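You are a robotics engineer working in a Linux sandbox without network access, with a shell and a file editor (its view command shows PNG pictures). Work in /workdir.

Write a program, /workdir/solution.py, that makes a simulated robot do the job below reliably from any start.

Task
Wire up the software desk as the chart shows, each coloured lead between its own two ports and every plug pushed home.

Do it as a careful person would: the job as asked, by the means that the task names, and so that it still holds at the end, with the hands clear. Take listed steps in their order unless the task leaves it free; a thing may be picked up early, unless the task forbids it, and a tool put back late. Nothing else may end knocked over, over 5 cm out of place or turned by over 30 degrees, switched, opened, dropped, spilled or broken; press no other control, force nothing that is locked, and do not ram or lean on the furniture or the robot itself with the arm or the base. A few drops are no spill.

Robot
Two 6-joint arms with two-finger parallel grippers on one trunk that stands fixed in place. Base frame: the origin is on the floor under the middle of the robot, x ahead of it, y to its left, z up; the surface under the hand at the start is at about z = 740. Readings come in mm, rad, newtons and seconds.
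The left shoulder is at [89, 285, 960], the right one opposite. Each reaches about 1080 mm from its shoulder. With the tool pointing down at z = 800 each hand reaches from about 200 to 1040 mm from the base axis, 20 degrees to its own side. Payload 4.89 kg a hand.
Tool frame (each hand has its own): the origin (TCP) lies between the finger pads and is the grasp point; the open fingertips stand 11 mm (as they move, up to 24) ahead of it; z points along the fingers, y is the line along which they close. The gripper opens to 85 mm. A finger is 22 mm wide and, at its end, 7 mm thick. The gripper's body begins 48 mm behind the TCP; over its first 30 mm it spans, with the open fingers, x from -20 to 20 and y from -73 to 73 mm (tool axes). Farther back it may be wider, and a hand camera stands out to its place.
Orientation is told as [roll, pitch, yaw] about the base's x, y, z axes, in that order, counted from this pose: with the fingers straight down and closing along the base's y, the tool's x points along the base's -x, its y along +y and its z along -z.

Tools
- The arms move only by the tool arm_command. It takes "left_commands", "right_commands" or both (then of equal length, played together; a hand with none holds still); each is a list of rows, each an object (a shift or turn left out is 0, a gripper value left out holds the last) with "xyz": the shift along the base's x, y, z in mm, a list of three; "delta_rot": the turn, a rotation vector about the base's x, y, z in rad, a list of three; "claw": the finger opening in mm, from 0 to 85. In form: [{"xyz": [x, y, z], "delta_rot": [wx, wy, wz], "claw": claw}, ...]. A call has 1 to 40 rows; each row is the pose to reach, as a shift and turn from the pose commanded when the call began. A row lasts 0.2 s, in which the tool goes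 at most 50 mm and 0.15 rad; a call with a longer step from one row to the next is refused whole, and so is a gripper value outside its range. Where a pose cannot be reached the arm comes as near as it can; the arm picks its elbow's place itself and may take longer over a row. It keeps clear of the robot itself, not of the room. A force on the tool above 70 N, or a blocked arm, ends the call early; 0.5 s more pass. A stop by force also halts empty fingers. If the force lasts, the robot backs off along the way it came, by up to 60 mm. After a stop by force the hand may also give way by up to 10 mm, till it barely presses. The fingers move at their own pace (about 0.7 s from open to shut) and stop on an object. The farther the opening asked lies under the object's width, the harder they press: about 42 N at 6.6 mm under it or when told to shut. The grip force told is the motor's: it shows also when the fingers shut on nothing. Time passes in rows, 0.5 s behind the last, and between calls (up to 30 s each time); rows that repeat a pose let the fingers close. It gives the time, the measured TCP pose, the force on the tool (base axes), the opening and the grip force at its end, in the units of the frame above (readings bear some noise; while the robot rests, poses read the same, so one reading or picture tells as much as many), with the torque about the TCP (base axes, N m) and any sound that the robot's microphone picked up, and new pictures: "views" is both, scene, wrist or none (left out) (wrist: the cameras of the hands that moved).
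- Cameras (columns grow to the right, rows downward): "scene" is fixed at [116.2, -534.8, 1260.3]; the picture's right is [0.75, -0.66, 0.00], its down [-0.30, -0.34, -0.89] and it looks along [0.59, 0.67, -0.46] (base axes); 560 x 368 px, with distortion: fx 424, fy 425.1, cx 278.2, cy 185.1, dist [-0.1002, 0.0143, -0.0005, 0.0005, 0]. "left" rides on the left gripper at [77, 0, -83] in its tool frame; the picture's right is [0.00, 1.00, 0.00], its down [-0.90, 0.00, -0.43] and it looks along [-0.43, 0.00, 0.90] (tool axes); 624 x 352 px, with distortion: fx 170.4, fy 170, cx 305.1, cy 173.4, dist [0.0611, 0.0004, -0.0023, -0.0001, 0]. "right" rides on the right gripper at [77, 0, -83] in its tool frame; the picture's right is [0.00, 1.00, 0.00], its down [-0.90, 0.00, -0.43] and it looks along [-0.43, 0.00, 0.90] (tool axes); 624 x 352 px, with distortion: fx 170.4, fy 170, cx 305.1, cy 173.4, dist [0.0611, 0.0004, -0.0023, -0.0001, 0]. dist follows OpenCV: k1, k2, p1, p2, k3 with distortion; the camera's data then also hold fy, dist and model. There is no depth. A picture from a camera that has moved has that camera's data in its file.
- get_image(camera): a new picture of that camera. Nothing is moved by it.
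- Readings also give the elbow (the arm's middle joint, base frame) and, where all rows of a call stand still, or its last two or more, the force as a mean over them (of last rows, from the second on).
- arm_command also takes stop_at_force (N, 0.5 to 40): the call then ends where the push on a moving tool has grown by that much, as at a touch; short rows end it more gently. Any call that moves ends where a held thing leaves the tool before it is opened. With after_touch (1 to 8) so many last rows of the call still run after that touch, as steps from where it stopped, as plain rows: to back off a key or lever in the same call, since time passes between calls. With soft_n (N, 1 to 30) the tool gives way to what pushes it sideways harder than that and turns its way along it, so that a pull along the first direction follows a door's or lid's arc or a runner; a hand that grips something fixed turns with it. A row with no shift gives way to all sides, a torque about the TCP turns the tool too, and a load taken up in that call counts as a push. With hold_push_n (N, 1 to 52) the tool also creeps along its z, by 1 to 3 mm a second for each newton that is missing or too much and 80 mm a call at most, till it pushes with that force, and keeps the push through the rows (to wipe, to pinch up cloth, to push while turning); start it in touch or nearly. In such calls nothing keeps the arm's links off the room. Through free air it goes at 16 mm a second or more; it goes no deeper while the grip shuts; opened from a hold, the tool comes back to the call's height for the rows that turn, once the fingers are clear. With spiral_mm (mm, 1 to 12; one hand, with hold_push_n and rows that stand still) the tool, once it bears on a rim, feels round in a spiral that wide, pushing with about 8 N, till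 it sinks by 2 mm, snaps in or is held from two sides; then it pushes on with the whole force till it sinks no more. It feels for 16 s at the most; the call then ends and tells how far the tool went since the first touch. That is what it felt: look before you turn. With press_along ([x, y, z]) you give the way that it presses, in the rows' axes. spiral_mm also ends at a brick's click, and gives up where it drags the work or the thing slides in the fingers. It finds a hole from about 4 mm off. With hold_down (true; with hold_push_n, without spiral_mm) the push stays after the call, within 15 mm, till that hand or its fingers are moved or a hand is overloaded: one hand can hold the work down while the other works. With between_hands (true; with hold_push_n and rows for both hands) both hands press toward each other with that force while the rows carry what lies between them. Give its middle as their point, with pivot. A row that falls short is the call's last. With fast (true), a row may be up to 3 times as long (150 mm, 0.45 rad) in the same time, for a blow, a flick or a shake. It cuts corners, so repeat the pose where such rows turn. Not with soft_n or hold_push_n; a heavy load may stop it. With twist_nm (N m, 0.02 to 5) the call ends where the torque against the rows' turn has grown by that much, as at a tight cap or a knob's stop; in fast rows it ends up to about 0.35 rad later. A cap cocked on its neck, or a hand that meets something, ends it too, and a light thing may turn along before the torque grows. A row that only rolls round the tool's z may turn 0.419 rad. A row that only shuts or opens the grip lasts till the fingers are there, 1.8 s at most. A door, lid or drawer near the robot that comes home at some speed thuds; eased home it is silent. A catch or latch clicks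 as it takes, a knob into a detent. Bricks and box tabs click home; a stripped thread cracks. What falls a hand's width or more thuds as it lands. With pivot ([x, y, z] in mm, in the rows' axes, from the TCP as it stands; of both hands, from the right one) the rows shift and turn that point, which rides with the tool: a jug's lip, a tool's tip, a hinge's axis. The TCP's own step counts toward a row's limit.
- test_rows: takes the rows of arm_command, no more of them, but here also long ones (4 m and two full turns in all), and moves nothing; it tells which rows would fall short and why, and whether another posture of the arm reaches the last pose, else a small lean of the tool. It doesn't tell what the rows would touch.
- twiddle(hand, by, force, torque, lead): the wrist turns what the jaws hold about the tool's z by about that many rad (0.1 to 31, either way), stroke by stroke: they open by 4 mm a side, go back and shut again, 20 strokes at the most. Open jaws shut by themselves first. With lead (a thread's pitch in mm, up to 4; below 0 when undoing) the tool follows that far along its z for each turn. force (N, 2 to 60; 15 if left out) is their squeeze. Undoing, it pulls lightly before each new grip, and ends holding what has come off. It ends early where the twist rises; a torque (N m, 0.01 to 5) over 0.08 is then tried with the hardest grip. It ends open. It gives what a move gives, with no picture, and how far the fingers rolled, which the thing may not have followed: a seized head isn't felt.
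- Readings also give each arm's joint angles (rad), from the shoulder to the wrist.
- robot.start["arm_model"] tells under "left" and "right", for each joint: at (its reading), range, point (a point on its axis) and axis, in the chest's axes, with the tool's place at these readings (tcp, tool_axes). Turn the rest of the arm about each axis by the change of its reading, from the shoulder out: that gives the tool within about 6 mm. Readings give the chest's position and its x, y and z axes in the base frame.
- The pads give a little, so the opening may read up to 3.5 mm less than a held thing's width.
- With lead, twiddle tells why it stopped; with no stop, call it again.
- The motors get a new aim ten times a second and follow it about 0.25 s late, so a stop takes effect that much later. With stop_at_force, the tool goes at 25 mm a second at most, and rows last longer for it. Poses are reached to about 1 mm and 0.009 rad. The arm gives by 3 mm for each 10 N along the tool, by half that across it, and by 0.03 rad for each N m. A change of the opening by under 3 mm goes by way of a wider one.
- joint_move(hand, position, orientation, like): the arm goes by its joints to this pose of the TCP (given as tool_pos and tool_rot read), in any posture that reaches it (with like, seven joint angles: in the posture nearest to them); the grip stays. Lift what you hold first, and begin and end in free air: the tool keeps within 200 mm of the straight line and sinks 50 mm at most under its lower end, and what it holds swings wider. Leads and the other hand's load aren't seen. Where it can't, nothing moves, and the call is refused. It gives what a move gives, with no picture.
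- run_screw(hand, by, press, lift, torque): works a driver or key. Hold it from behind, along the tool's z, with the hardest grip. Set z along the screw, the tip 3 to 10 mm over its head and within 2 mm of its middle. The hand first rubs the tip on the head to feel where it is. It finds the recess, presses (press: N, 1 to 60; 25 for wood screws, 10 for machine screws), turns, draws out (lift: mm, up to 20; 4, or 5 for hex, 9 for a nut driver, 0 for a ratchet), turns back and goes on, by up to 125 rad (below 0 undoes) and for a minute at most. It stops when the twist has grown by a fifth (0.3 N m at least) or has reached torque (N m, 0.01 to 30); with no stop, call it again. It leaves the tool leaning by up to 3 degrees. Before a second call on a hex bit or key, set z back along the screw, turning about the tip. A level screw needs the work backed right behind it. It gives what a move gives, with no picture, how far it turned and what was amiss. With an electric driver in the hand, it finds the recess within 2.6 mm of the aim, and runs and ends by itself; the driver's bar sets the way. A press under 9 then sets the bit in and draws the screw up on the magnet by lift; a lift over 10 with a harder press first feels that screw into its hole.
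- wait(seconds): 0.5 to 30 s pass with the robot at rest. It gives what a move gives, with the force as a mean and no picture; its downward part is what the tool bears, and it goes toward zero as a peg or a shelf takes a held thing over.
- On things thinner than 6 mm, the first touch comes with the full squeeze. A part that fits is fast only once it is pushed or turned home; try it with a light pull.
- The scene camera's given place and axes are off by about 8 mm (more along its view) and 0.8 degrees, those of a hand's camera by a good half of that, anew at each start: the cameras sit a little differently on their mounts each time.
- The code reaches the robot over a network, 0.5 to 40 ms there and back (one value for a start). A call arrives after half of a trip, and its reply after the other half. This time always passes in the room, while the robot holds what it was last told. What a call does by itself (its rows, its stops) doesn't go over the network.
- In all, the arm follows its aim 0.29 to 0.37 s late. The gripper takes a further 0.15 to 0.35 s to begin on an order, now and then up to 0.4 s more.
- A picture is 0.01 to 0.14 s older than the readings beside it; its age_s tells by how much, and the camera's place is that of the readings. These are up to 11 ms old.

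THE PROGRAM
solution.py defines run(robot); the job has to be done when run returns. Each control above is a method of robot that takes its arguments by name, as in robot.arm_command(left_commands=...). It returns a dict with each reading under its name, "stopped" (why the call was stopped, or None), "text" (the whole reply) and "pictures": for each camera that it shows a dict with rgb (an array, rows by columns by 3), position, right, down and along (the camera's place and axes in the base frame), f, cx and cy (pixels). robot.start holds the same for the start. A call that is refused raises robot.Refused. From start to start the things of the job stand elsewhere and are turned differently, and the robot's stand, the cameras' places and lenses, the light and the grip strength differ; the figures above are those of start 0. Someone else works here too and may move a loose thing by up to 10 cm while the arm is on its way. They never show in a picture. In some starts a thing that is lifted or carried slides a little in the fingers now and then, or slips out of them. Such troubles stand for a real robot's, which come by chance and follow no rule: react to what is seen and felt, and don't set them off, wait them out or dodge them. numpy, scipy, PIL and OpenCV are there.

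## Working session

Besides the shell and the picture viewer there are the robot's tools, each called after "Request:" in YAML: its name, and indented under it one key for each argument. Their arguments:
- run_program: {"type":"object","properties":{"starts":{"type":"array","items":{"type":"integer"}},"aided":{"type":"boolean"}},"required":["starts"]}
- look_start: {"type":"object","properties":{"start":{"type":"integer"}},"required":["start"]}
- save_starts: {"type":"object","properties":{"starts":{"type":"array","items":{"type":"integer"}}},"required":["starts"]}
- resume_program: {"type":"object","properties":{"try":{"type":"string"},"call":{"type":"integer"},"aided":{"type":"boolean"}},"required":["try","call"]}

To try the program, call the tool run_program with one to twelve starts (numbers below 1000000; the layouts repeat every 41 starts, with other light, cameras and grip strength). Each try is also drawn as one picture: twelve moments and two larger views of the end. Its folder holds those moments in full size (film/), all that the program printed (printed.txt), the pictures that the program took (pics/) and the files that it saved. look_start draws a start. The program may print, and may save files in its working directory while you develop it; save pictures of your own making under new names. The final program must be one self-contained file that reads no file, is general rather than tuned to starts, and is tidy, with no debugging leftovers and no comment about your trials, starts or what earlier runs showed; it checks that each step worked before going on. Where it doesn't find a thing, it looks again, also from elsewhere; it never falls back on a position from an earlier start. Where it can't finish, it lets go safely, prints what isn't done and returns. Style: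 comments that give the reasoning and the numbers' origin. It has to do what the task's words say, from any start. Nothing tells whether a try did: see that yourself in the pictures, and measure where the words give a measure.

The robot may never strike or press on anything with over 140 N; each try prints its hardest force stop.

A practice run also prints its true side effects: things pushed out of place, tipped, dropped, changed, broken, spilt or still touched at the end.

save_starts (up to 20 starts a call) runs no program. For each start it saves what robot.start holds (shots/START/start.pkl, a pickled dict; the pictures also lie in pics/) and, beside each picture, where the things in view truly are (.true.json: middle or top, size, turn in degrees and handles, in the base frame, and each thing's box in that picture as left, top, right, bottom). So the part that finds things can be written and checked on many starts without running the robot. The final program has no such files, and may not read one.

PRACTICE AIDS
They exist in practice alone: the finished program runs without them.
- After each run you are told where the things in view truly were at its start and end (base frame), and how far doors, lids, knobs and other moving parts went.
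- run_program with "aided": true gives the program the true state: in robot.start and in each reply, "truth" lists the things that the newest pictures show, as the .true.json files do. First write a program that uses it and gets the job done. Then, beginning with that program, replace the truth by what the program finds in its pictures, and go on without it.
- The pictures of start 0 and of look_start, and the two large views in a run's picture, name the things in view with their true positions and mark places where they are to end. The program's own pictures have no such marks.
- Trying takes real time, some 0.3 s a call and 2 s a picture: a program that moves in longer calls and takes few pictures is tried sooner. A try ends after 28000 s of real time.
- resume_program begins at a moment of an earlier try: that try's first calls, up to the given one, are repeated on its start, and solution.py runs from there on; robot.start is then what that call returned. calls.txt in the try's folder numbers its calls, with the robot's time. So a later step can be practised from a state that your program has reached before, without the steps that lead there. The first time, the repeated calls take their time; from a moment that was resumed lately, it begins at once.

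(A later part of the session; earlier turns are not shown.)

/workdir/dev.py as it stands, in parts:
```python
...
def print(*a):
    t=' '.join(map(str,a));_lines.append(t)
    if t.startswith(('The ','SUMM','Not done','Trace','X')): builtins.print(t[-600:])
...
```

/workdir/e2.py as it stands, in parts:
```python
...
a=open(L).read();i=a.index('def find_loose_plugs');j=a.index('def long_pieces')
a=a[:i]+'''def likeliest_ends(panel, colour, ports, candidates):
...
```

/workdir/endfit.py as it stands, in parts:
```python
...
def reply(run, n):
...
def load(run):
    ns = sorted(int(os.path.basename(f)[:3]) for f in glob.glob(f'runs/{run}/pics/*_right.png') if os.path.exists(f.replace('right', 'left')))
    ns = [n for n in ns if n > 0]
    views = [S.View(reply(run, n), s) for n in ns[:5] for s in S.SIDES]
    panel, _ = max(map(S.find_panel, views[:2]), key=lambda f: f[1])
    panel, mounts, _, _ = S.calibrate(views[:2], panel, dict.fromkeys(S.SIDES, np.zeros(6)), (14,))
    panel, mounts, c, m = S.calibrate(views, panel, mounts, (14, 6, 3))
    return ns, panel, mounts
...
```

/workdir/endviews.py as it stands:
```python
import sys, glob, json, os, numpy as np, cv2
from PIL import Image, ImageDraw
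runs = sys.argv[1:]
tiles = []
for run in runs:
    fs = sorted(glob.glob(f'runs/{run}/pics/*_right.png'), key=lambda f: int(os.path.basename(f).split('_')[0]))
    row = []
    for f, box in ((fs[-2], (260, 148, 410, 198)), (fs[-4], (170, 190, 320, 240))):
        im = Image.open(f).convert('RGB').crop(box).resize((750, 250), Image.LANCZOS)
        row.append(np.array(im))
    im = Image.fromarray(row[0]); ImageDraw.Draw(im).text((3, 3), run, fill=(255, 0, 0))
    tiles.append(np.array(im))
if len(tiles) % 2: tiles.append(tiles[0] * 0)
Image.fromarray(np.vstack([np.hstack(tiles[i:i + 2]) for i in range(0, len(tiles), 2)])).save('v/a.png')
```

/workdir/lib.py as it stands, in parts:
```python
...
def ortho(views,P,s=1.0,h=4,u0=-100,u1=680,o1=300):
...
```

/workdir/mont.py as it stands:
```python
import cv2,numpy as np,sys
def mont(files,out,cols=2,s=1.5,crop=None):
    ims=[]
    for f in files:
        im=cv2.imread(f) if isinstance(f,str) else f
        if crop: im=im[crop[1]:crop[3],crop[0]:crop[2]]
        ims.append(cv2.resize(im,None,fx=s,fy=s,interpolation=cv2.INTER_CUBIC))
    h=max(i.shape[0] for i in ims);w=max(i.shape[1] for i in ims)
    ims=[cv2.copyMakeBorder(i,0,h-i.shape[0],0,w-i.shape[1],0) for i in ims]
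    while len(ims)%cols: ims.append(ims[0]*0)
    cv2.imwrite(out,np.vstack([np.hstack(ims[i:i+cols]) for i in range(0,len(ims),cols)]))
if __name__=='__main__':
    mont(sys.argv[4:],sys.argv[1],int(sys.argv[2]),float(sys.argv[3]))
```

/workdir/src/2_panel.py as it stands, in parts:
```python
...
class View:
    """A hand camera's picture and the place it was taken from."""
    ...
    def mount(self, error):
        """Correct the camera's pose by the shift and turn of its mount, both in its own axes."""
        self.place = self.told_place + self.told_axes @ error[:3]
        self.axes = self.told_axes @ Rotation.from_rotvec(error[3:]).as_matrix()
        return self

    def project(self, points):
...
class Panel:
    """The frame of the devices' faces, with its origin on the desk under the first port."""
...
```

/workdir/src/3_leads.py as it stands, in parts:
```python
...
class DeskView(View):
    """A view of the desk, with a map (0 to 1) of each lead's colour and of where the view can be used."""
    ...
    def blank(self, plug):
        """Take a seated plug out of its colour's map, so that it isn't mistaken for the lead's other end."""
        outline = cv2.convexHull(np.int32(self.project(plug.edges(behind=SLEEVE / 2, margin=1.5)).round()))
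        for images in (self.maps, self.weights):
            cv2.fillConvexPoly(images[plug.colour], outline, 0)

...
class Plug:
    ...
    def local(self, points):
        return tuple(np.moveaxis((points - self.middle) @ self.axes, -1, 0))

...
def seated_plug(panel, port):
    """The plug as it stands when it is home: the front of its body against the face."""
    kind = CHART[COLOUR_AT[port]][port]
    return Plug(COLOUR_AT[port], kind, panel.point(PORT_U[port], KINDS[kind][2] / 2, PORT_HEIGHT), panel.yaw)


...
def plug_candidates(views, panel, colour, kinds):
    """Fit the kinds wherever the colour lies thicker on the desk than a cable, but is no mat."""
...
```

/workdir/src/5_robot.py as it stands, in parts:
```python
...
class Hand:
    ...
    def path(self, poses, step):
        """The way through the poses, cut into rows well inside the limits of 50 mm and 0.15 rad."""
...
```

```bash
cd /workdir && OMP_NUM_THREADS=1 python endfit.py $(for i in 30 31 32 33 34 35 36 37 38 39 40; do echo 027_start$i; done); python endviews.py $(for i in 30 31 32 33 34 35 36 37 38 39 40; do echo 027_start$i; done); cat lib.py | head -80; cat dev.py
```

```text
027_start30 9: fit 0.80 [-0.6  1.8  0.5] yaw 2.0 dip 1.6 | 11: fit 0.79 [0.9 1.4 0.5] yaw -2.0 dip 1.9
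027_start31 9: fit 0.82 [-0.8  1.1  0.8] yaw 1.3 dip 2.5 | 11: fit 0.68 [2.5 0.7 1.3] yaw -1.7 dip 3.9
027_start32 9: fit 0.79 [-0.6  1.2  0.5] yaw 1.7 dip 0.7 | 11: fit 0.69 [2.7 0.4 0.7] yaw -0.6 dip 0.6
027_start33 9: fit -0.15 [49.8  5.1  0.6] yaw 4.7 dip -3.2 | 11: fit 0.81 [1.2 0.1 0.4] yaw -3.1 dip 2.0
027_start34 9: fit 0.78 [-0.3  0.9  0.5] yaw 0.5 dip -0.5 | 11: fit 0.78 [1.5 0.4 0.5] yaw -1.1 dip 0.9
027_start35 9: fit 0.79 [-0.5  1.2  0.5] yaw 0.8 dip 0.2 | 11: fit 0.67 [ 2.7 -0.2  0.6] yaw -3.4 dip 0.3
027_start36 9: fit 0.78 [-0.5  1.   0.9] yaw 0.7 dip 0.9 | 11: fit 0.77 [1.5 0.3 0.6] yaw -1.4 dip 1.2
027_start37 9: fit 0.81 [-0.5  1.2  0.3] yaw 1.7 dip 0.8 | 11: fit 0.81 [ 0.8  0.1 -0. ] yaw -0.9 dip 0.5
027_start38 9: fit 0.82 [-0.6  1.2  0.8] yaw 2.5 dip 2.6 | 11: fit 0.81 [1.4 0.2 0.7] yaw -1.4 dip 1.8
027_start39 9: fit 0.76 [0.  0.7 0.4] yaw 0.4 dip 0.2 | 11: fit 0.72 [ 2.1 -0.3  0.4] yaw -2.3 dip 1.0
027_start40 9: fit 0.82 [-0.9  0.9  0.5] yaw 1.5 dip 2.3 | 11: fit 0.81 [0.9 0.2 0.2] yaw 0.0 dip 1.3
import glob,pickle,time,sys,json
for f in sorted(glob.glob('/workdir/src/[1-6]*.py')): exec(compile(open(f).read(),f,'exec'))
from mont import mont
BGR={'red':(0,0,255),'green':(0,200,0),'blue':(255,80,0),'yellow':(0,220,255),'white':(255,255,255),'black':(0,0,0)}
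def ortho(views,P,s=1.0,h=4,u0=-100,u1=680,o1=300):
    u,o=np.meshgrid(np.arange(u0,u1,1/s),np.arange(-10,o1,1/s));X=P.point(u,o,h)
    out=np.zeros(u.shape+(3,),np.uint8);best=np.full(u.shape,1e9)
    for v in views:
        im,=v.sample(X,[v.rgb],cv2.INTER_CUBIC)
        d=np.linalg.norm(X-v.place,axis=-1)+1000*~v.shows(X)
        m=d<best;out[m]=im[m][:,::-1];best[m]=d[m]
    def px(p):
        a,b,_=P.local(np.asarray(p));return np.int32(np.round(np.stack([(a-u0)*s,(b+10)*s],-1)))
    return out,px
def drawplug(im,px,p,col=(255,0,255),txt=None):
    c=px(p.point(np.array([1,1,-1,-1])*p.length/2,np.array([1,-1,-1,1])*p.width/2))
    cv2.polylines(im,[c],True,col,1);cv2.line(im,tuple(px(p.point(p.length/2)).tolist()),tuple(px(p.point(p.length/2+p.tip)).tolist()),col,1)
    cv2.putText(im,txt or '%d'%(p.fit*100),tuple((px(p.point(-p.length))+[4,8]).tolist()),0,.38,col,1)
def load(run):
    log,pose,m,rounds=pickle.load(open(glob.glob(f'/workdir/runs/{run}/log.pkl')[0],'rb'))
    for r in log:
        for p in r['pictures'].values(): p['rgb']=cv2.imdecode(p['rgb'],1)
    return log,Panel(*pose),m,rounds
def round_views(log,P,m,n):
    "views of the survey that ended with call n"
    rs=[];k=n
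    while k>0 and len(log[k-1]['pictures'])==2 and len(rs)<5 and abs(log[k-1]['left_tool_rot'][1])<.02: rs.insert(0,log[k-1]);k-=1
    return [DeskView(r,s,P,m[s]) for r in rs for s in SIDES]
def state(run,i):
    log,P,m,rounds=load(run);seated=rounds[i][1]
    vs=round_views(log,P,m,rounds[i][0]);loose={}
    for v in vs:
        for k in seated: v.blank(seated_plug(P,k))
    for c in CHART:
        ports=[k for k in CHART[c] if k not in seated]
        if ports: loose.update(find_loose_plugs(vs,P,c,ports))
    return Obstacles(P,seated,loose,mend_cables(find_cables(vs,P),list(loose.values())+[seated_plug(P,k) for k in seated])),vs,P
class FakeHand:
    def __init__(s,side): s.side=side
def fakejob(P,ob):
    j=Job.__new__(Job);j.panel=P;j.hands=[FakeHand(s) for s in SIDES];j.placed=set(ob.seated);j.latched=set(ob.seated)
    j.tries=dict.fromkeys(COLOUR_AT,0);j.misses=dict.fromkeys(COLOUR_AT,0);j.touched=[];j.pulled_for={};j.askew={};j.presses=dict.fromkeys(COLOUR_AT,0);return j
def plans(run,i,ks=None):
    ob,vs,P=state(run,i);j=fakejob(P,ob)
    for k,p in ob.loose.items():
        if ks and k not in ks: continue
        c,h,st=j.plan(ob,k);print(run,i,k,p.colour,np.round(P.local(p.middle)),round(np.degrees(p.yaw)),'fit %.2f cost %.1f'%(p.fit,c),st and st.func.__name__)
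    return ob,vs,P,j


# ================= DEV ONLY =================
import pickle, time, traceback, builtins
_lines=[]
def print(*a):
    t=' '.join(map(str,a));_lines.append(t)
    if t.startswith(('The ','SUMM','Not done','Trace','X')): builtins.print(t[-600:])
class _Spy:
    def __init__(s, robot):
        s.r=robot; s.start=robot.start; s.Refused=robot.Refused; s.log=[]; s.n=0
    def arm_command(s, **a):
        r=s.r.arm_command(**a); s.n+=1
        q={k:v for k,v in r.items() if k!='pictures'}
        q['pictures']={c:{**p,'rgb':cv2.imencode('.png',np.asarray(p['rgb']))[1]} for c,p in r['pictures'].items()}
        q['args']=a; q['n']=s.n; s.log.append(q)
        ex=[l for l in r['text'].split('\n') if l.startswith(('heard','stopped','the left tool','the right tool','row ')) or 'short' in l]
        ex=[l.replace('; the commanded pose is now the measured one','').replace('it sank and bears again, or is held from two sides','sank') for l in ex]
        if ex: print('     #%d'%s.n,' | '.join(ex)[:260])
        return r
def _wrap(cls,name,after):
    f=getattr(cls,name)
    def g(self,*a,**k):
        r=f(self,*a,**k); after(self,r,*a,**k); return r
    setattr(cls,name,g)
def _loc(j,p): return '(%d,%d,%d)'%tuple(np.round(j.panel.local(p)))
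_rounds=[]
def _sv(j,r):
    _rounds.append((j.robot.robot.n,set(j.placed),{k:(p.colour,p.kind,p.middle,p.yaw,p.on_edge,p.dip) for k,p in r.loose.items()}))
    print('#%d r%d t=%d seated'%(j.robot.robot.n,len(_rounds)-1,j.robot.reply['clock']),sorted(j.placed),'loose',' '.join('%d:%.2f'%(k,p.fit) for k,p in r.loose.items()))
_wrap(Job,'survey',_sv)
_c=Job.connect
def _connect(j,hand,ob,port,g,next_in=None):
    plug=ob.loose[port]
    print('  connect' if next_in is None else '  ASIDE for %d:'%next_in,port,plug.colour,hand.side,_loc(j,plug.middle),'yaw %d %s| gap %.1f sweep %s back %.1f tilt %d sw %d open %d cost %.1f'%(np.degrees(plug.yaw),'EDGE'*plug.on_edge+('DIP%d'%np.degrees(plug.dip))*bool(abs(plug.dip)>.02),g.gap,None if g.sweep is None else g.sweep[:2].round(),g.back,round(np.degrees(g.tilt)),round(np.degrees(g.swivel)),g.opening,g.cost))
    return _c(j,hand,ob,port,g,next_in)
Job.connect=_connect
_wrap(Job,'take',lambda j,r,h,pose,w,s:print('    take #%d'%j.robot.robot.n,r,'off',np.round(h.place-pose[0],1),'w',h.width,'F',j.robot.reply[h.side+'_wrist_force']))
_wrap(Job,'tow',lambda j,r,h,p,a,b:print('  TOW',p,_loc(j,a[0]),_loc(j,b[0]),r))
_wrap(Job,'part',lambda j,r,h,p,a:print('  PART',p,_loc(j,a[0]),r))
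_wrap(Job,'unplug',lambda j,r,h,o,p,b:print('  UNPLUG',p,'for',b,r))
_wrap(Job,'press_home',lambda j,r,h,p:print('  PRESS',p,r))
_wrap(Job,'insert',lambda j,r,h,plug,port,ready:print('    insert #%d'%j.robot.robot.n,r,'past home',np.round(h.place-ready[0]-(plug.tip+5)*j.panel.inward,1),'w',h.width))
_wrap(Job,'find_devices',lambda j,r:print('panel',j.panel.pose.round(3) if j.panel else None))
_run=run
def run(robot):
    spy=_Spy(robot); jobs=[]
    init=Job.__init__
    def keep(self,r): init(self,r); jobs.append(self)
    Job.__init__=keep
    t=time.time()
    try: _run(spy)
    except Exception: print(traceback.format_exc())
    finally:
        Job.__init__=init
        j=jobs[0]
        print('SUMMARY seated %d tries %s tows %d pops %d clock %d real %d cpu %d'%(len(j.latched),{k:v for k,v in j.tries.items() if v>1},len(j.touched),j.robot.heard.count('pop'),j.robot.reply['clock'],time.time()-t,time.process_time()))
        open('dev.txt','w').write('\n'.join(_lines)+'\n')
        pickle.dump((spy.log,j.panel.pose if j.panel else None,j.mounts,_rounds),open('log.pkl','wb'))
```

View /workdir/v/a.png

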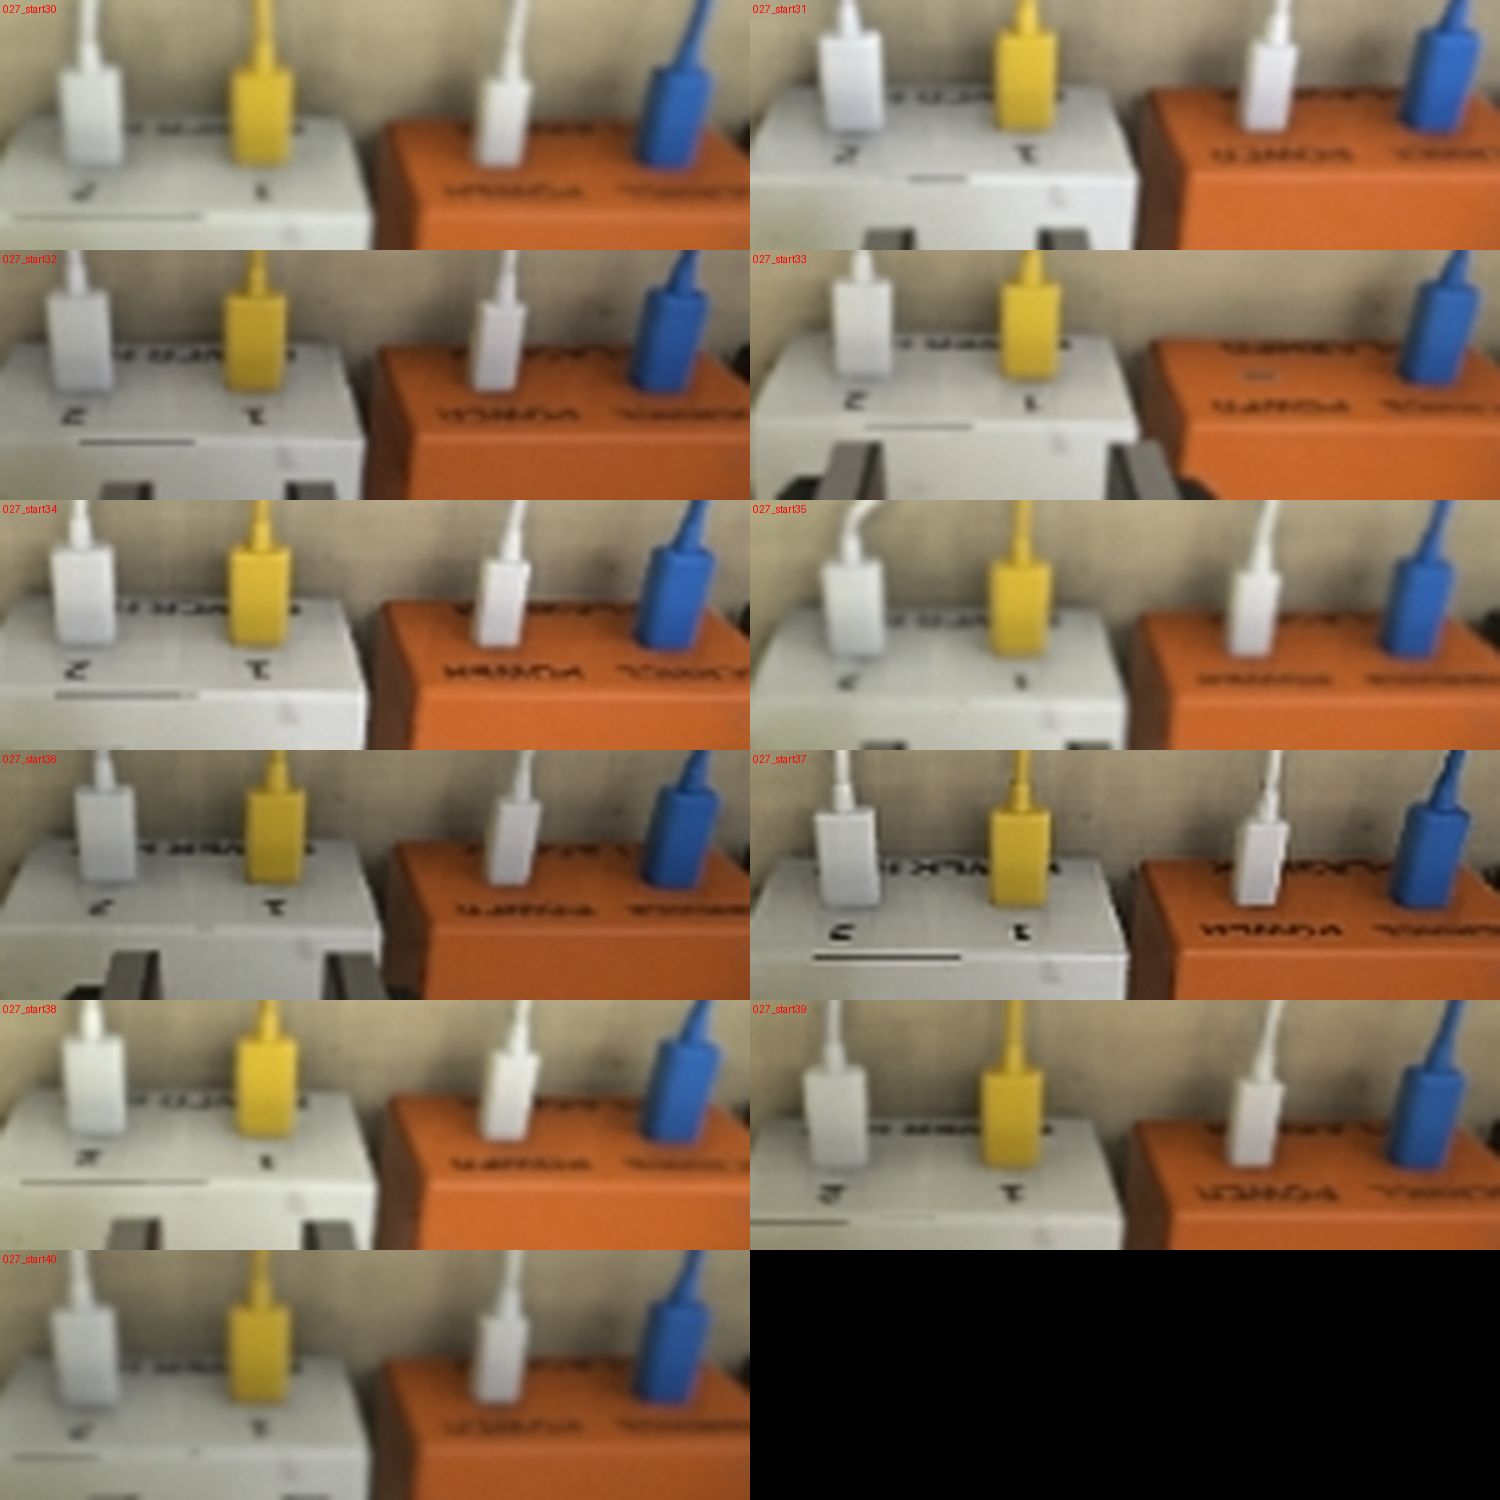

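```bash
cd /workdir && cat > r33.py <<'EOF'
import sys, pickle, numpy as np, cv2
from endfit import *
run=sys.argv[1]
ns,P,m=load(run)
# group the two-camera pictures into surveys
groups=[]
for n in ns[5:]:
    if groups and n-groups[-1][-1]<=1: groups[-1].append(n)
    else: groups.append([n])
print(len(groups),[ (g[0],len(g)) for g in groups])
pickle.dump((groups,P.pose,m),open('/tmp/r33.pkl','wb'))
EOF
OMP_NUM_THREADS=1 python r33.py 027_start33; cat runs/027_start33/pics/999_right.json | head -50 | tr -d '\n ' | cut -c1-700; ls runs/027_start33/pics | grep png | sort -n | tr '\n' ' ' | cut -c1-1500
```

```text
73 [(8, 1), (10, 2), (27, 2), (30, 1), (47, 1), (49, 2), (68, 3), (89, 3), (100, 9), (105, 15), (111, 7), (123, 3), (137, 3), (161, 3), (174, 3), (192, 3), (207, 3), (226, 1), (228, 2), (258, 3), (280, 3), (296, 3), (308, 3), (321, 3), (338, 3), (352, 3), (367, 3), (380, 3), (394, 3), (407, 3), (424, 3), (437, 1), (439, 2), (453, 3), (471, 3), (484, 3), (501, 3), (517, 3), (533, 3), (546, 3), (560, 3), (576, 3), (590, 3), (605, 3), (620, 3), (634, 3), (648, 3), (667, 3), (680, 3), (695, 3), (709, 3), (725, 3), (738, 1), (740, 2), (752, 3), (766, 3), (782, 3), (797, 3), (810, 3), (823, 1), (825, 2), (837, 3), (850, 3), (863, 3), (880, 3), (896, 3), (910, 3), (925, 3), (940, 3), (954, 3), (968, 3), (982, 3), (995, 3)]
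{"position":[636.1,5.8,860.9],"right":[0.4889,0.8723,0.0008],"down":[0.6011,-0.3376,0.7243],"along":[0.632,-0.3537,-0.6895],"f":170.4,"cx":305.1,"cy":173.4,"fy":170.0,"dist":[0.0611,0.0004,-0.0023,-0.0001,0],"model":"radial","age_s":0.025}
000_left.png 000_right.png 000_scene.png 001_left.png 001_right.png 002_left.png 002_right.png 004_left.png 004_right.png 005_left.png 005_right.png 006_left.png 006_right.png 008_left.png 008_right.png 010_left.png 010_right.png 011_left.png 011_right.png 014_left.png 027_left.png 027_right.png 028_left.png 028_right.png 030_left.png 030_right.png 033_left.png 047_left.png 047_right.png 049_left.png 049_right.png 050_left.png 050_right.png 053_right.png 068_left.png 068_right.png 069_left.png 069_right.png 070_left.png 070_right.png 074_right.png 089_left.png 089_right.png 090_left.png 090_right.png 091_left.png 091_right.png 094_right.png 105_left.png 105_right.png 106_left.png 106_right.png 107_left.png 107_right.png 110_left.png 123_left.png 123_right.png 124_left.png 124_right.png 125_left.png 125_right.png 128_left.png 137_left.png 137_right.png 138_left.png 138_right.png 139_left.png 139_right.png 142_left.png 161_left.png 161_right.png 162_left.png 162_right.png 163_left.png 163_right.png 166_left.png 174_left.png 174_right.png 175_left.png 175_right.png 176_left.png 176_right.png 179_left.png 192_left.png 192_right.png 193_left.png 193_right.png 194_left.png 194_right.png 196_right.png 207_left.png 207_right.png 208_left.png 208_right.png 209_left.png 209_right.png 212_left.png 226_left.png 226_right.png 228_left.png 228_right.png 229_left.png 229_right.png 231_right.png 258_left.png 258_right.png 259_left.png 259_right.png 260_left.png 260_right.png 262_left.png 280
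```

```bash
cd /workdir && sed -i 's/int(os.path.basename(f)\[:3\])/int(os.path.basename(f).split("_")[0])/' endfit.py && cat > r33.py <<'EOF'
import sys, pickle, numpy as np, cv2
from endfit import *
import lib
run=sys.argv[1]
ns,P,m=load(run)
ns=ns[5:]
groups=[]
for n in ns:
    if groups and n-groups[-1][-1]<=2: groups[-1].append(n)
    else: groups.append([n])
print(len(groups),[ (g[0],len(g)) for g in groups])
pickle.dump((groups,P.pose,m),open('/tmp/r33.pkl','wb'))
def one(i):
    g=groups[i]
    vs=[S.View(reply(run,n),s).mount(m[s]) for n in g for s in S.SIDES]
    for v in vs: v.shows=(lambda X,v=v: np.ones(X.shape[:-1],bool)&(v.project(X)[...,1]<S.FINGER_ROW)&(v.project(X)[...,1]>0))
    im,px=lib.ortho(vs,P,1.0,4,330,650,240)
    cv2.putText(im,'%d #%d'%(i,g[0]),(3,245),0,.5,(0,0,255),1)
    return im
from multiprocessing import Pool
ims=Pool(4).map(one,range(len(groups)-1))
pickle.dump(ims,open('/tmp/r33ims.pkl','wb'))
def sheet(a,b,f):
    t=ims[a:b]; t+= [t[0]*0]*(-len(t)%5)
    cv2.imwrite(f,np.vstack([np.hstack(t[i:i+5]) for i in range(0,len(t),5)]))
sheet(0,25,'v/a.png');sheet(25,50,'v/b.png');sheet(50,75,'v/c.png')
EOF
OMP_NUM_THREADS=1 python r33.py 027_start33
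```

```text
73 [(8, 3), (27, 3), (47, 3), (68, 3), (89, 3), (105, 3), (123, 3), (137, 3), (161, 3), (174, 3), (192, 3), (207, 3), (226, 3), (258, 3), (280, 3), (296, 3), (308, 3), (321, 3), (338, 3), (352, 3), (367, 3), (380, 3), (394, 3), (407, 3), (424, 3), (437, 3), (453, 3), (471, 3), (484, 3), (501, 3), (517, 3), (533, 3), (546, 3), (560, 3), (576, 3), (590, 3), (605, 3), (620, 3), (634, 3), (648, 3), (667, 3), (680, 3), (695, 3), (709, 3), (725, 3), (738, 3), (752, 3), (766, 3), (782, 3), (797, 3), (810, 3), (823, 3), (837, 3), (850, 3), (863, 3), (880, 3), (896, 3), (910, 3), (925, 3), (940, 3), (954, 3), (968, 3), (982, 3), (995, 3), (1009, 3), (1022, 3), (1036, 3), (1051, 3), (1066, 3), (1080, 3), (1095, 3), (1110, 3), (1123, 4)]
```

View /workdir/v/a.png

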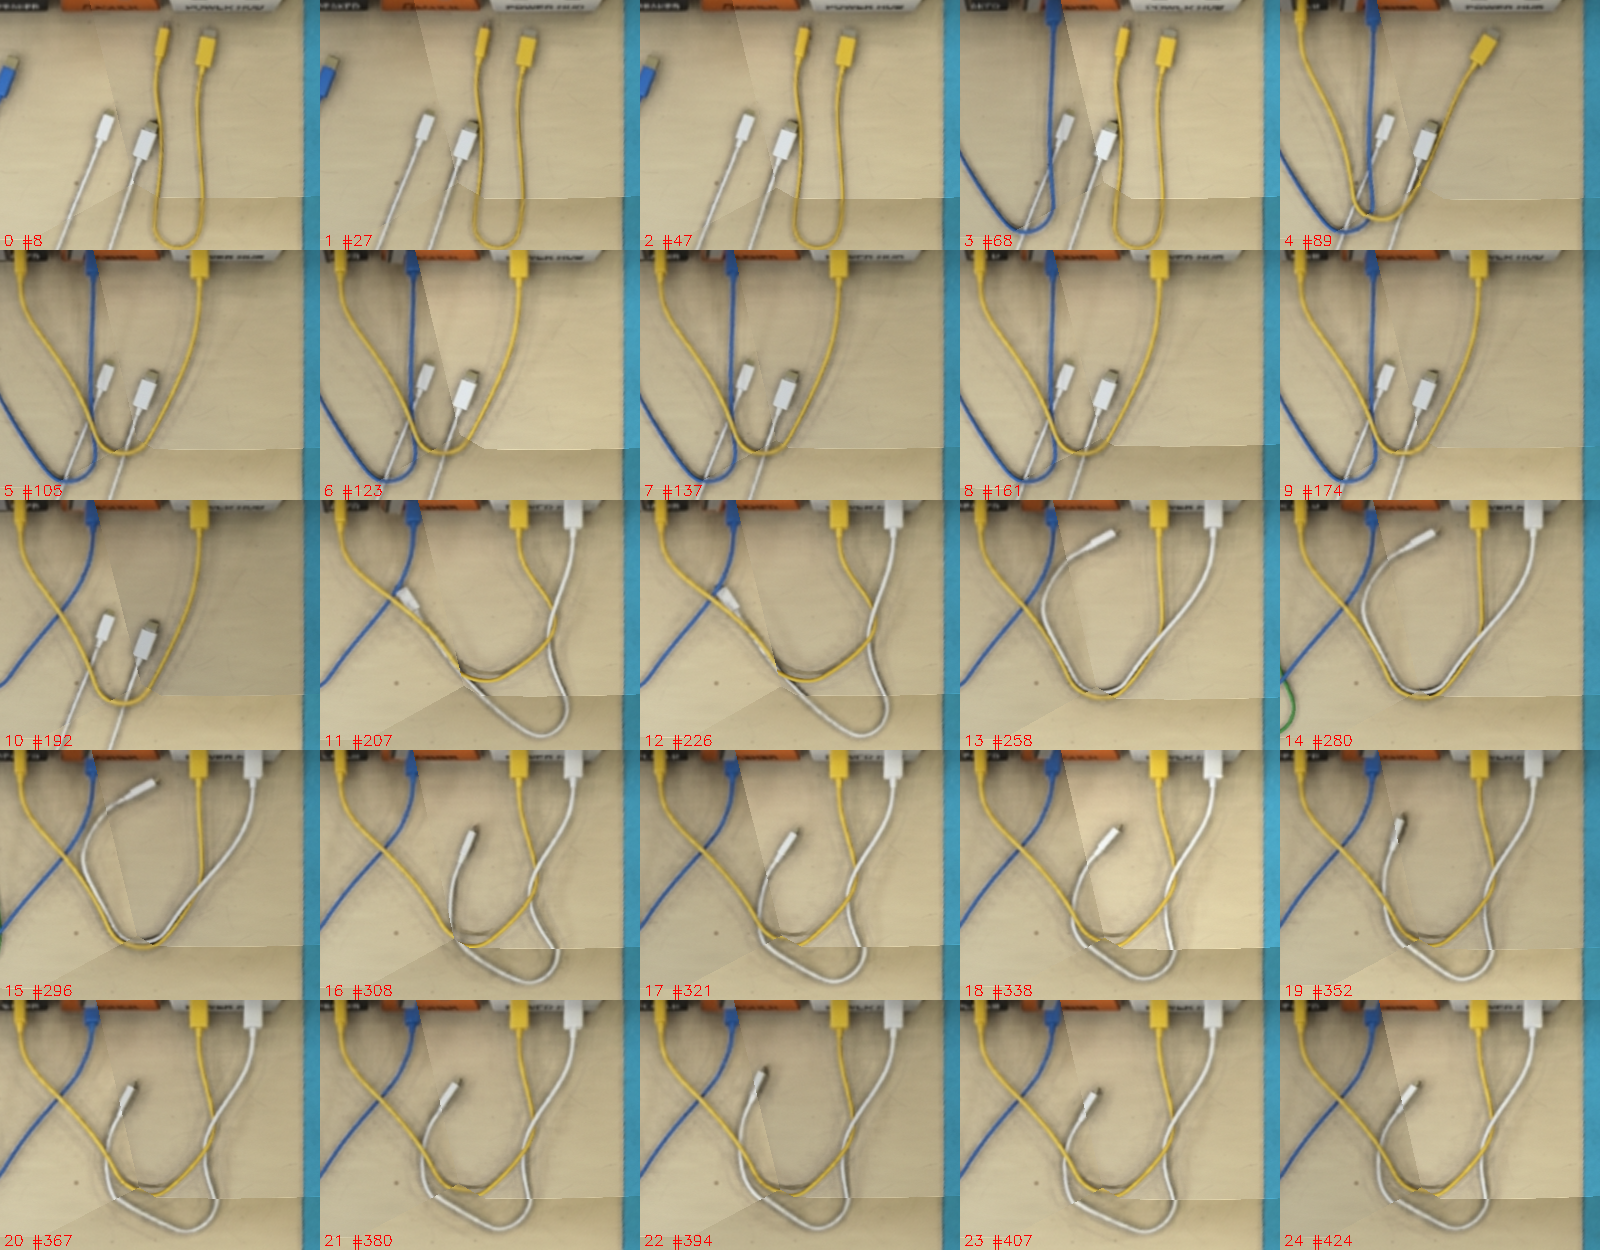

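View /workdir/v/b.png

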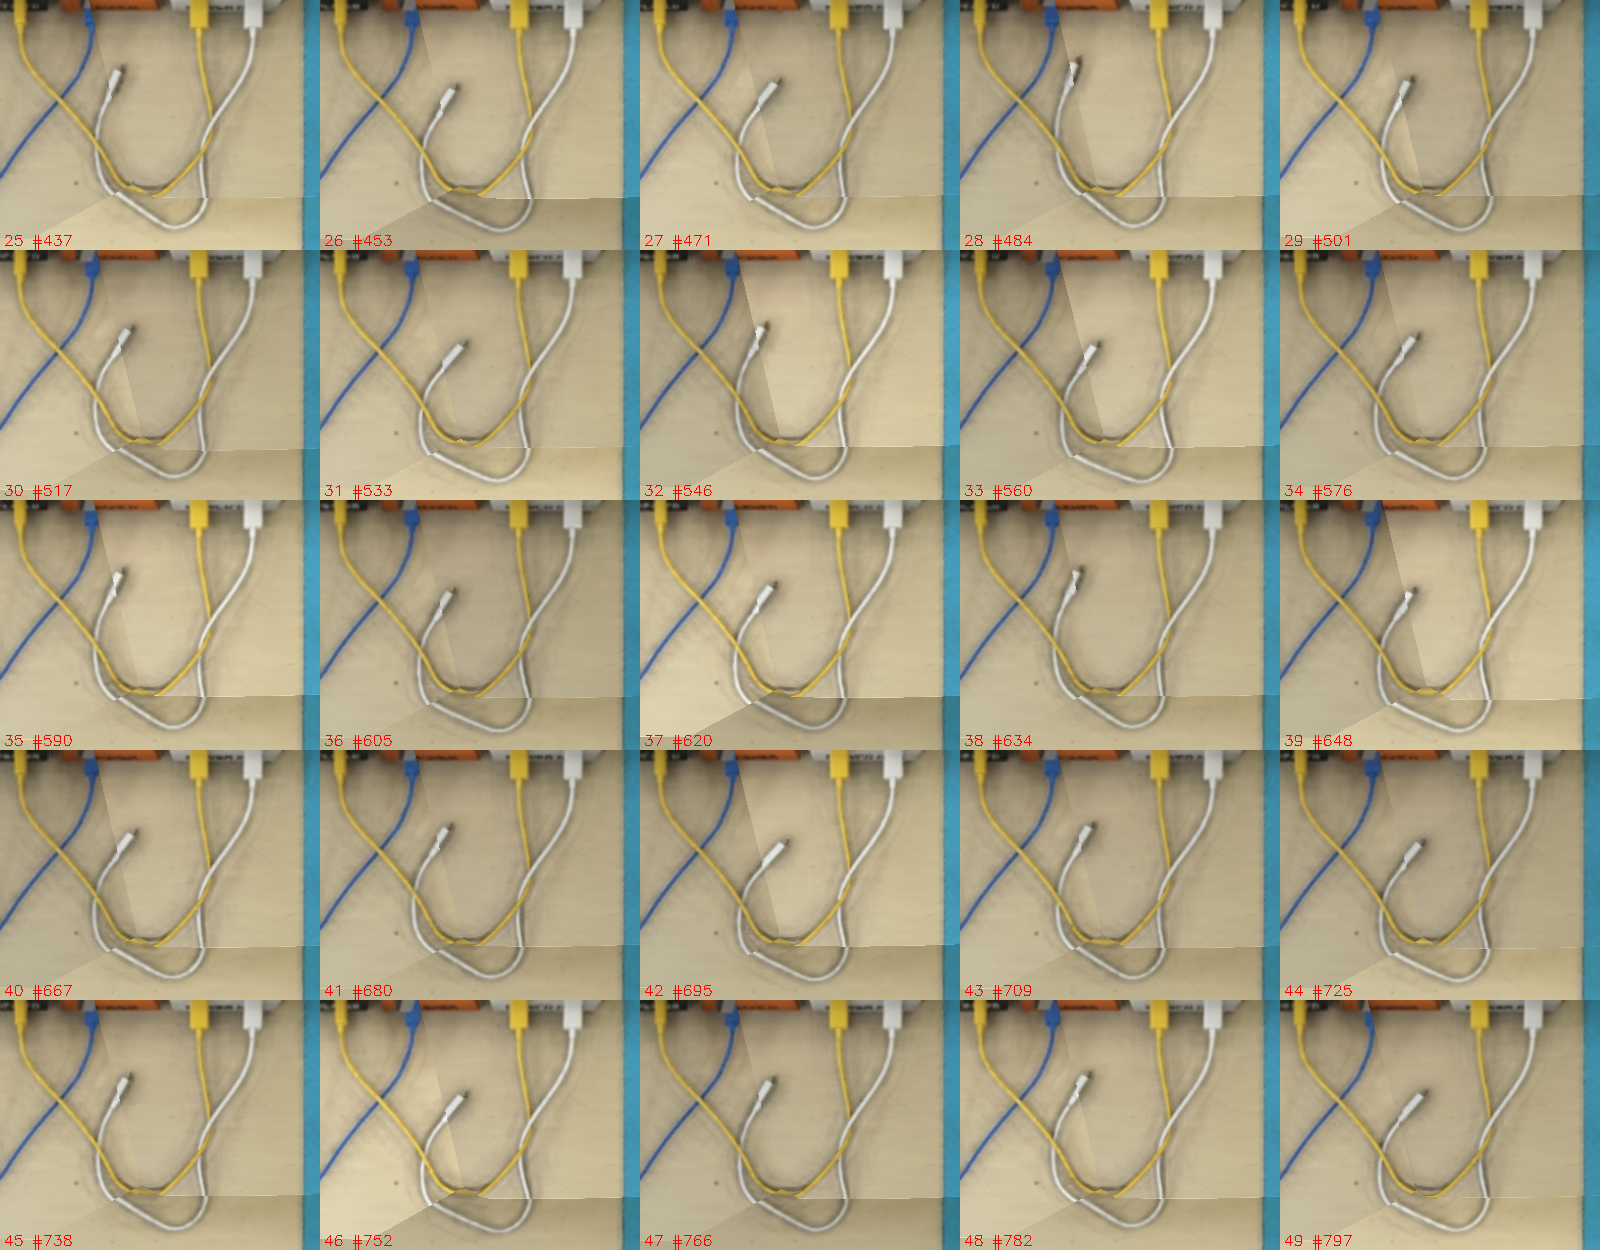

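```bash
cd /workdir && cat > r33b.py <<'EOF'
import sys, pickle, numpy as np, cv2, glob
from endfit import *
run='027_start33'
groups,pose,m=pickle.load(open('/tmp/r33.pkl','rb'));P=S.Panel(*pose)
def one(i):
    g=groups[i]
    vs=[S.DeskView(reply(run,n),s,P,m[s]) for n in g for s in S.SIDES]
    for v in vs: v.blank(S.seated_plug(P,11))
    c=S.plug_candidates(vs,P,'white',['usb-c'])
    c=sorted(c,key=lambda p:-p.fit)[:2]
    return '%d '%i+' | '.join('%s %s yaw %d dip %d fit %.2f'%('EDGE' if p.on_edge else 'flat',np.round(P.local(p.middle),1),np.degrees(p.yaw),np.degrees(p.dip),p.fit) for p in c)
from multiprocessing import Pool
for t in Pool(4).map(one,range(11,40)): print(t)
tiles=[]
for i in range(12,24):
    for n in range(groups[i][-1]+1,groups[i+1][0]):
        f=f'runs/{run}/pics/{n:03d}_right.png'
        if os.path.exists(f):
            im=cv2.imread(f)[110:230,245:365]; im=cv2.resize(im,None,fx=3,fy=3,interpolation=cv2.INTER_CUBIC)
            cv2.putText(im,'%d'%i,(3,15),0,.6,(0,0,255),1); tiles.append(im)
tiles+=[tiles[0]*0]*(-len(tiles)%4)
cv2.imwrite('v/a.png',np.vstack([np.hstack(tiles[i:i+4]) for i in range(0,len(tiles),4)]))
EOF
OMP_NUM_THREADS=1 python r33b.py
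```

```text
11 flat [416.5  89.    4.7] yaw 36 dip 7 fit 0.61 | flat [-76.2 126.1   0.8] yaw -88 dip 0 fit 0.19
12 flat [417.1  90.    4.9] yaw 35 dip -12 fit 0.71 | flat [-75.8 127.7   0.7] yaw -89 dip 0 fit 0.21
13 EDGE [474.   29.1   7.7] yaw -61 dip 1 fit 0.84 | flat [-75.2 128.9   2.1] yaw -89 dip -1 fit 0.22
14 EDGE [474.2  28.7   7.6] yaw -60 dip 1 fit 0.84 | flat [-77.   15.9  -0.3] yaw -21 dip -8 fit 0.21
15 EDGE [474.   28.6   7.5] yaw -60 dip 1 fit 0.84 | flat [-76.3  17.3   1. ] yaw -24 dip -8 fit 0.13
16 EDGE [478.5  83.3   8.1] yaw -23 dip -1 fit 0.81 | flat [480.   82.6   6.7] yaw -26 dip 2 fit 0.76
17 EDGE [477.7  84.5   8.3] yaw -34 dip -3 fit 0.75 | flat [-77.6  16.3   1.3] yaw -15 dip -2 fit 0.17
18 EDGE [479.   79.2   8.2] yaw -41 dip -3 fit 0.76 | flat [-78.8  15.6   0.2] yaw -10 dip -2 fit 0.18
19 EDGE [447.5  70.8   7.3] yaw -21 dip 0 fit 0.82 | flat [448.4  70.2   6.2] yaw -23 dip 3 fit 0.81
20 EDGE [457.1  87.8   8.7] yaw -28 dip 1 fit 0.76 | flat [-78.1  16.6   1.4] yaw -13 dip -2 fit 0.18
21 EDGE [459.4  84.6   8.4] yaw -34 dip -3 fit 0.75 | flat [-77.7  16.4   1.8] yaw -12 dip -2 fit 0.15
22 EDGE [447.6  73.9   8.3] yaw -25 dip -2 fit 0.80 | flat [448.8  73.    6.9] yaw -27 dip 1 fit 0.75
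23 EDGE [458.8  94.    8.4] yaw -31 dip 1 fit 0.76 | flat [-78.2  16.4   0.7] yaw -14 dip -1 fit 0.18
24 EDGE [457.7  86.8   8.4] yaw -37 dip -3 fit 0.75 | flat [-78.4  16.7   1.1] yaw -12 dip -2 fit 0.16
25 EDGE [444.1  72.8   8.7] yaw -25 dip -3 fit 0.80 | flat [445.1  72.2   7.3] yaw -26 dip 1 fit 0.76
26 EDGE [456.9  90.2   9. ] yaw -32 dip 2 fit 0.76 | flat [-76.9  17.2   0.8] yaw -19 dip 0 fit 0.12
27 EDGE [458.   83.8   8.2] yaw -38 dip -3 fit 0.75 | flat [-77.8  15.5   1.1] yaw -14 dip -1 fit 0.17
28 EDGE [441.2  64.7   7.7] yaw -21 dip -1 fit 0.82 | flat [442.2  64.    6.5] yaw -23 dip 2 fit 0.81
29 EDGE [452.9  82.8   8.4] yaw -28 dip -3 fit 0.76 | flat [-77.   17.1   1.3] yaw -18 dip -1 fit 0.14
30 EDGE [452.   81.    8.4] yaw -34 dip -3 fit 0.75 | flat [-76.5 127.7   0.5] yaw -89 dip 0 fit 0.20
31 EDGE [464.   95.1   8.2] yaw -40 dip 1 fit 0.76 | flat [-78.   15.4   0.2] yaw -14 dip -2 fit 0.19
32 EDGE [447.   79.1   8.5] yaw -27 dip -3 fit 0.77 | flat [-77.7  15.9   1.5] yaw -14 dip -1 fit 0.19
33 EDGE [458.2  96.7   8.3] yaw -33 dip 1 fit 0.76 | flat [-77.9  15.7   1.3] yaw -13 dip -2 fit 0.19
34 EDGE [456.4  88.3   8.1] yaw -37 dip 1 fit 0.76 | flat [-77.8  15.5  -0.3] yaw -15 dip -4 fit 0.21
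35 EDGE [444.9  75.3   8.6] yaw -27 dip -3 fit 0.78 | flat [445.8  74.5   7.3] yaw -28 dip 0 fit 0.73
36 EDGE [454.   93.4   8.3] yaw -32 dip 1 fit 0.76 | flat [-77.6  16.3   1. ] yaw -14 dip -2 fit 0.17
37 EDGE [454.6  86.9   8.7] yaw -36 dip 1 fit 0.76 | flat [-77.9  15.5   1.1] yaw -13 dip -1 fit 0.18
38 EDGE [442.8  73.5   8.3] yaw -25 dip -3 fit 0.79 | flat [443.7  72.8   7. ] yaw -27 dip 0 fit 0.75
39 EDGE [454.3  93.1   8.2] yaw -32 dip 0 fit 0.76 | flat [-77.7  16.2   1.2] yaw -15 dip -1 fit 0.17
```

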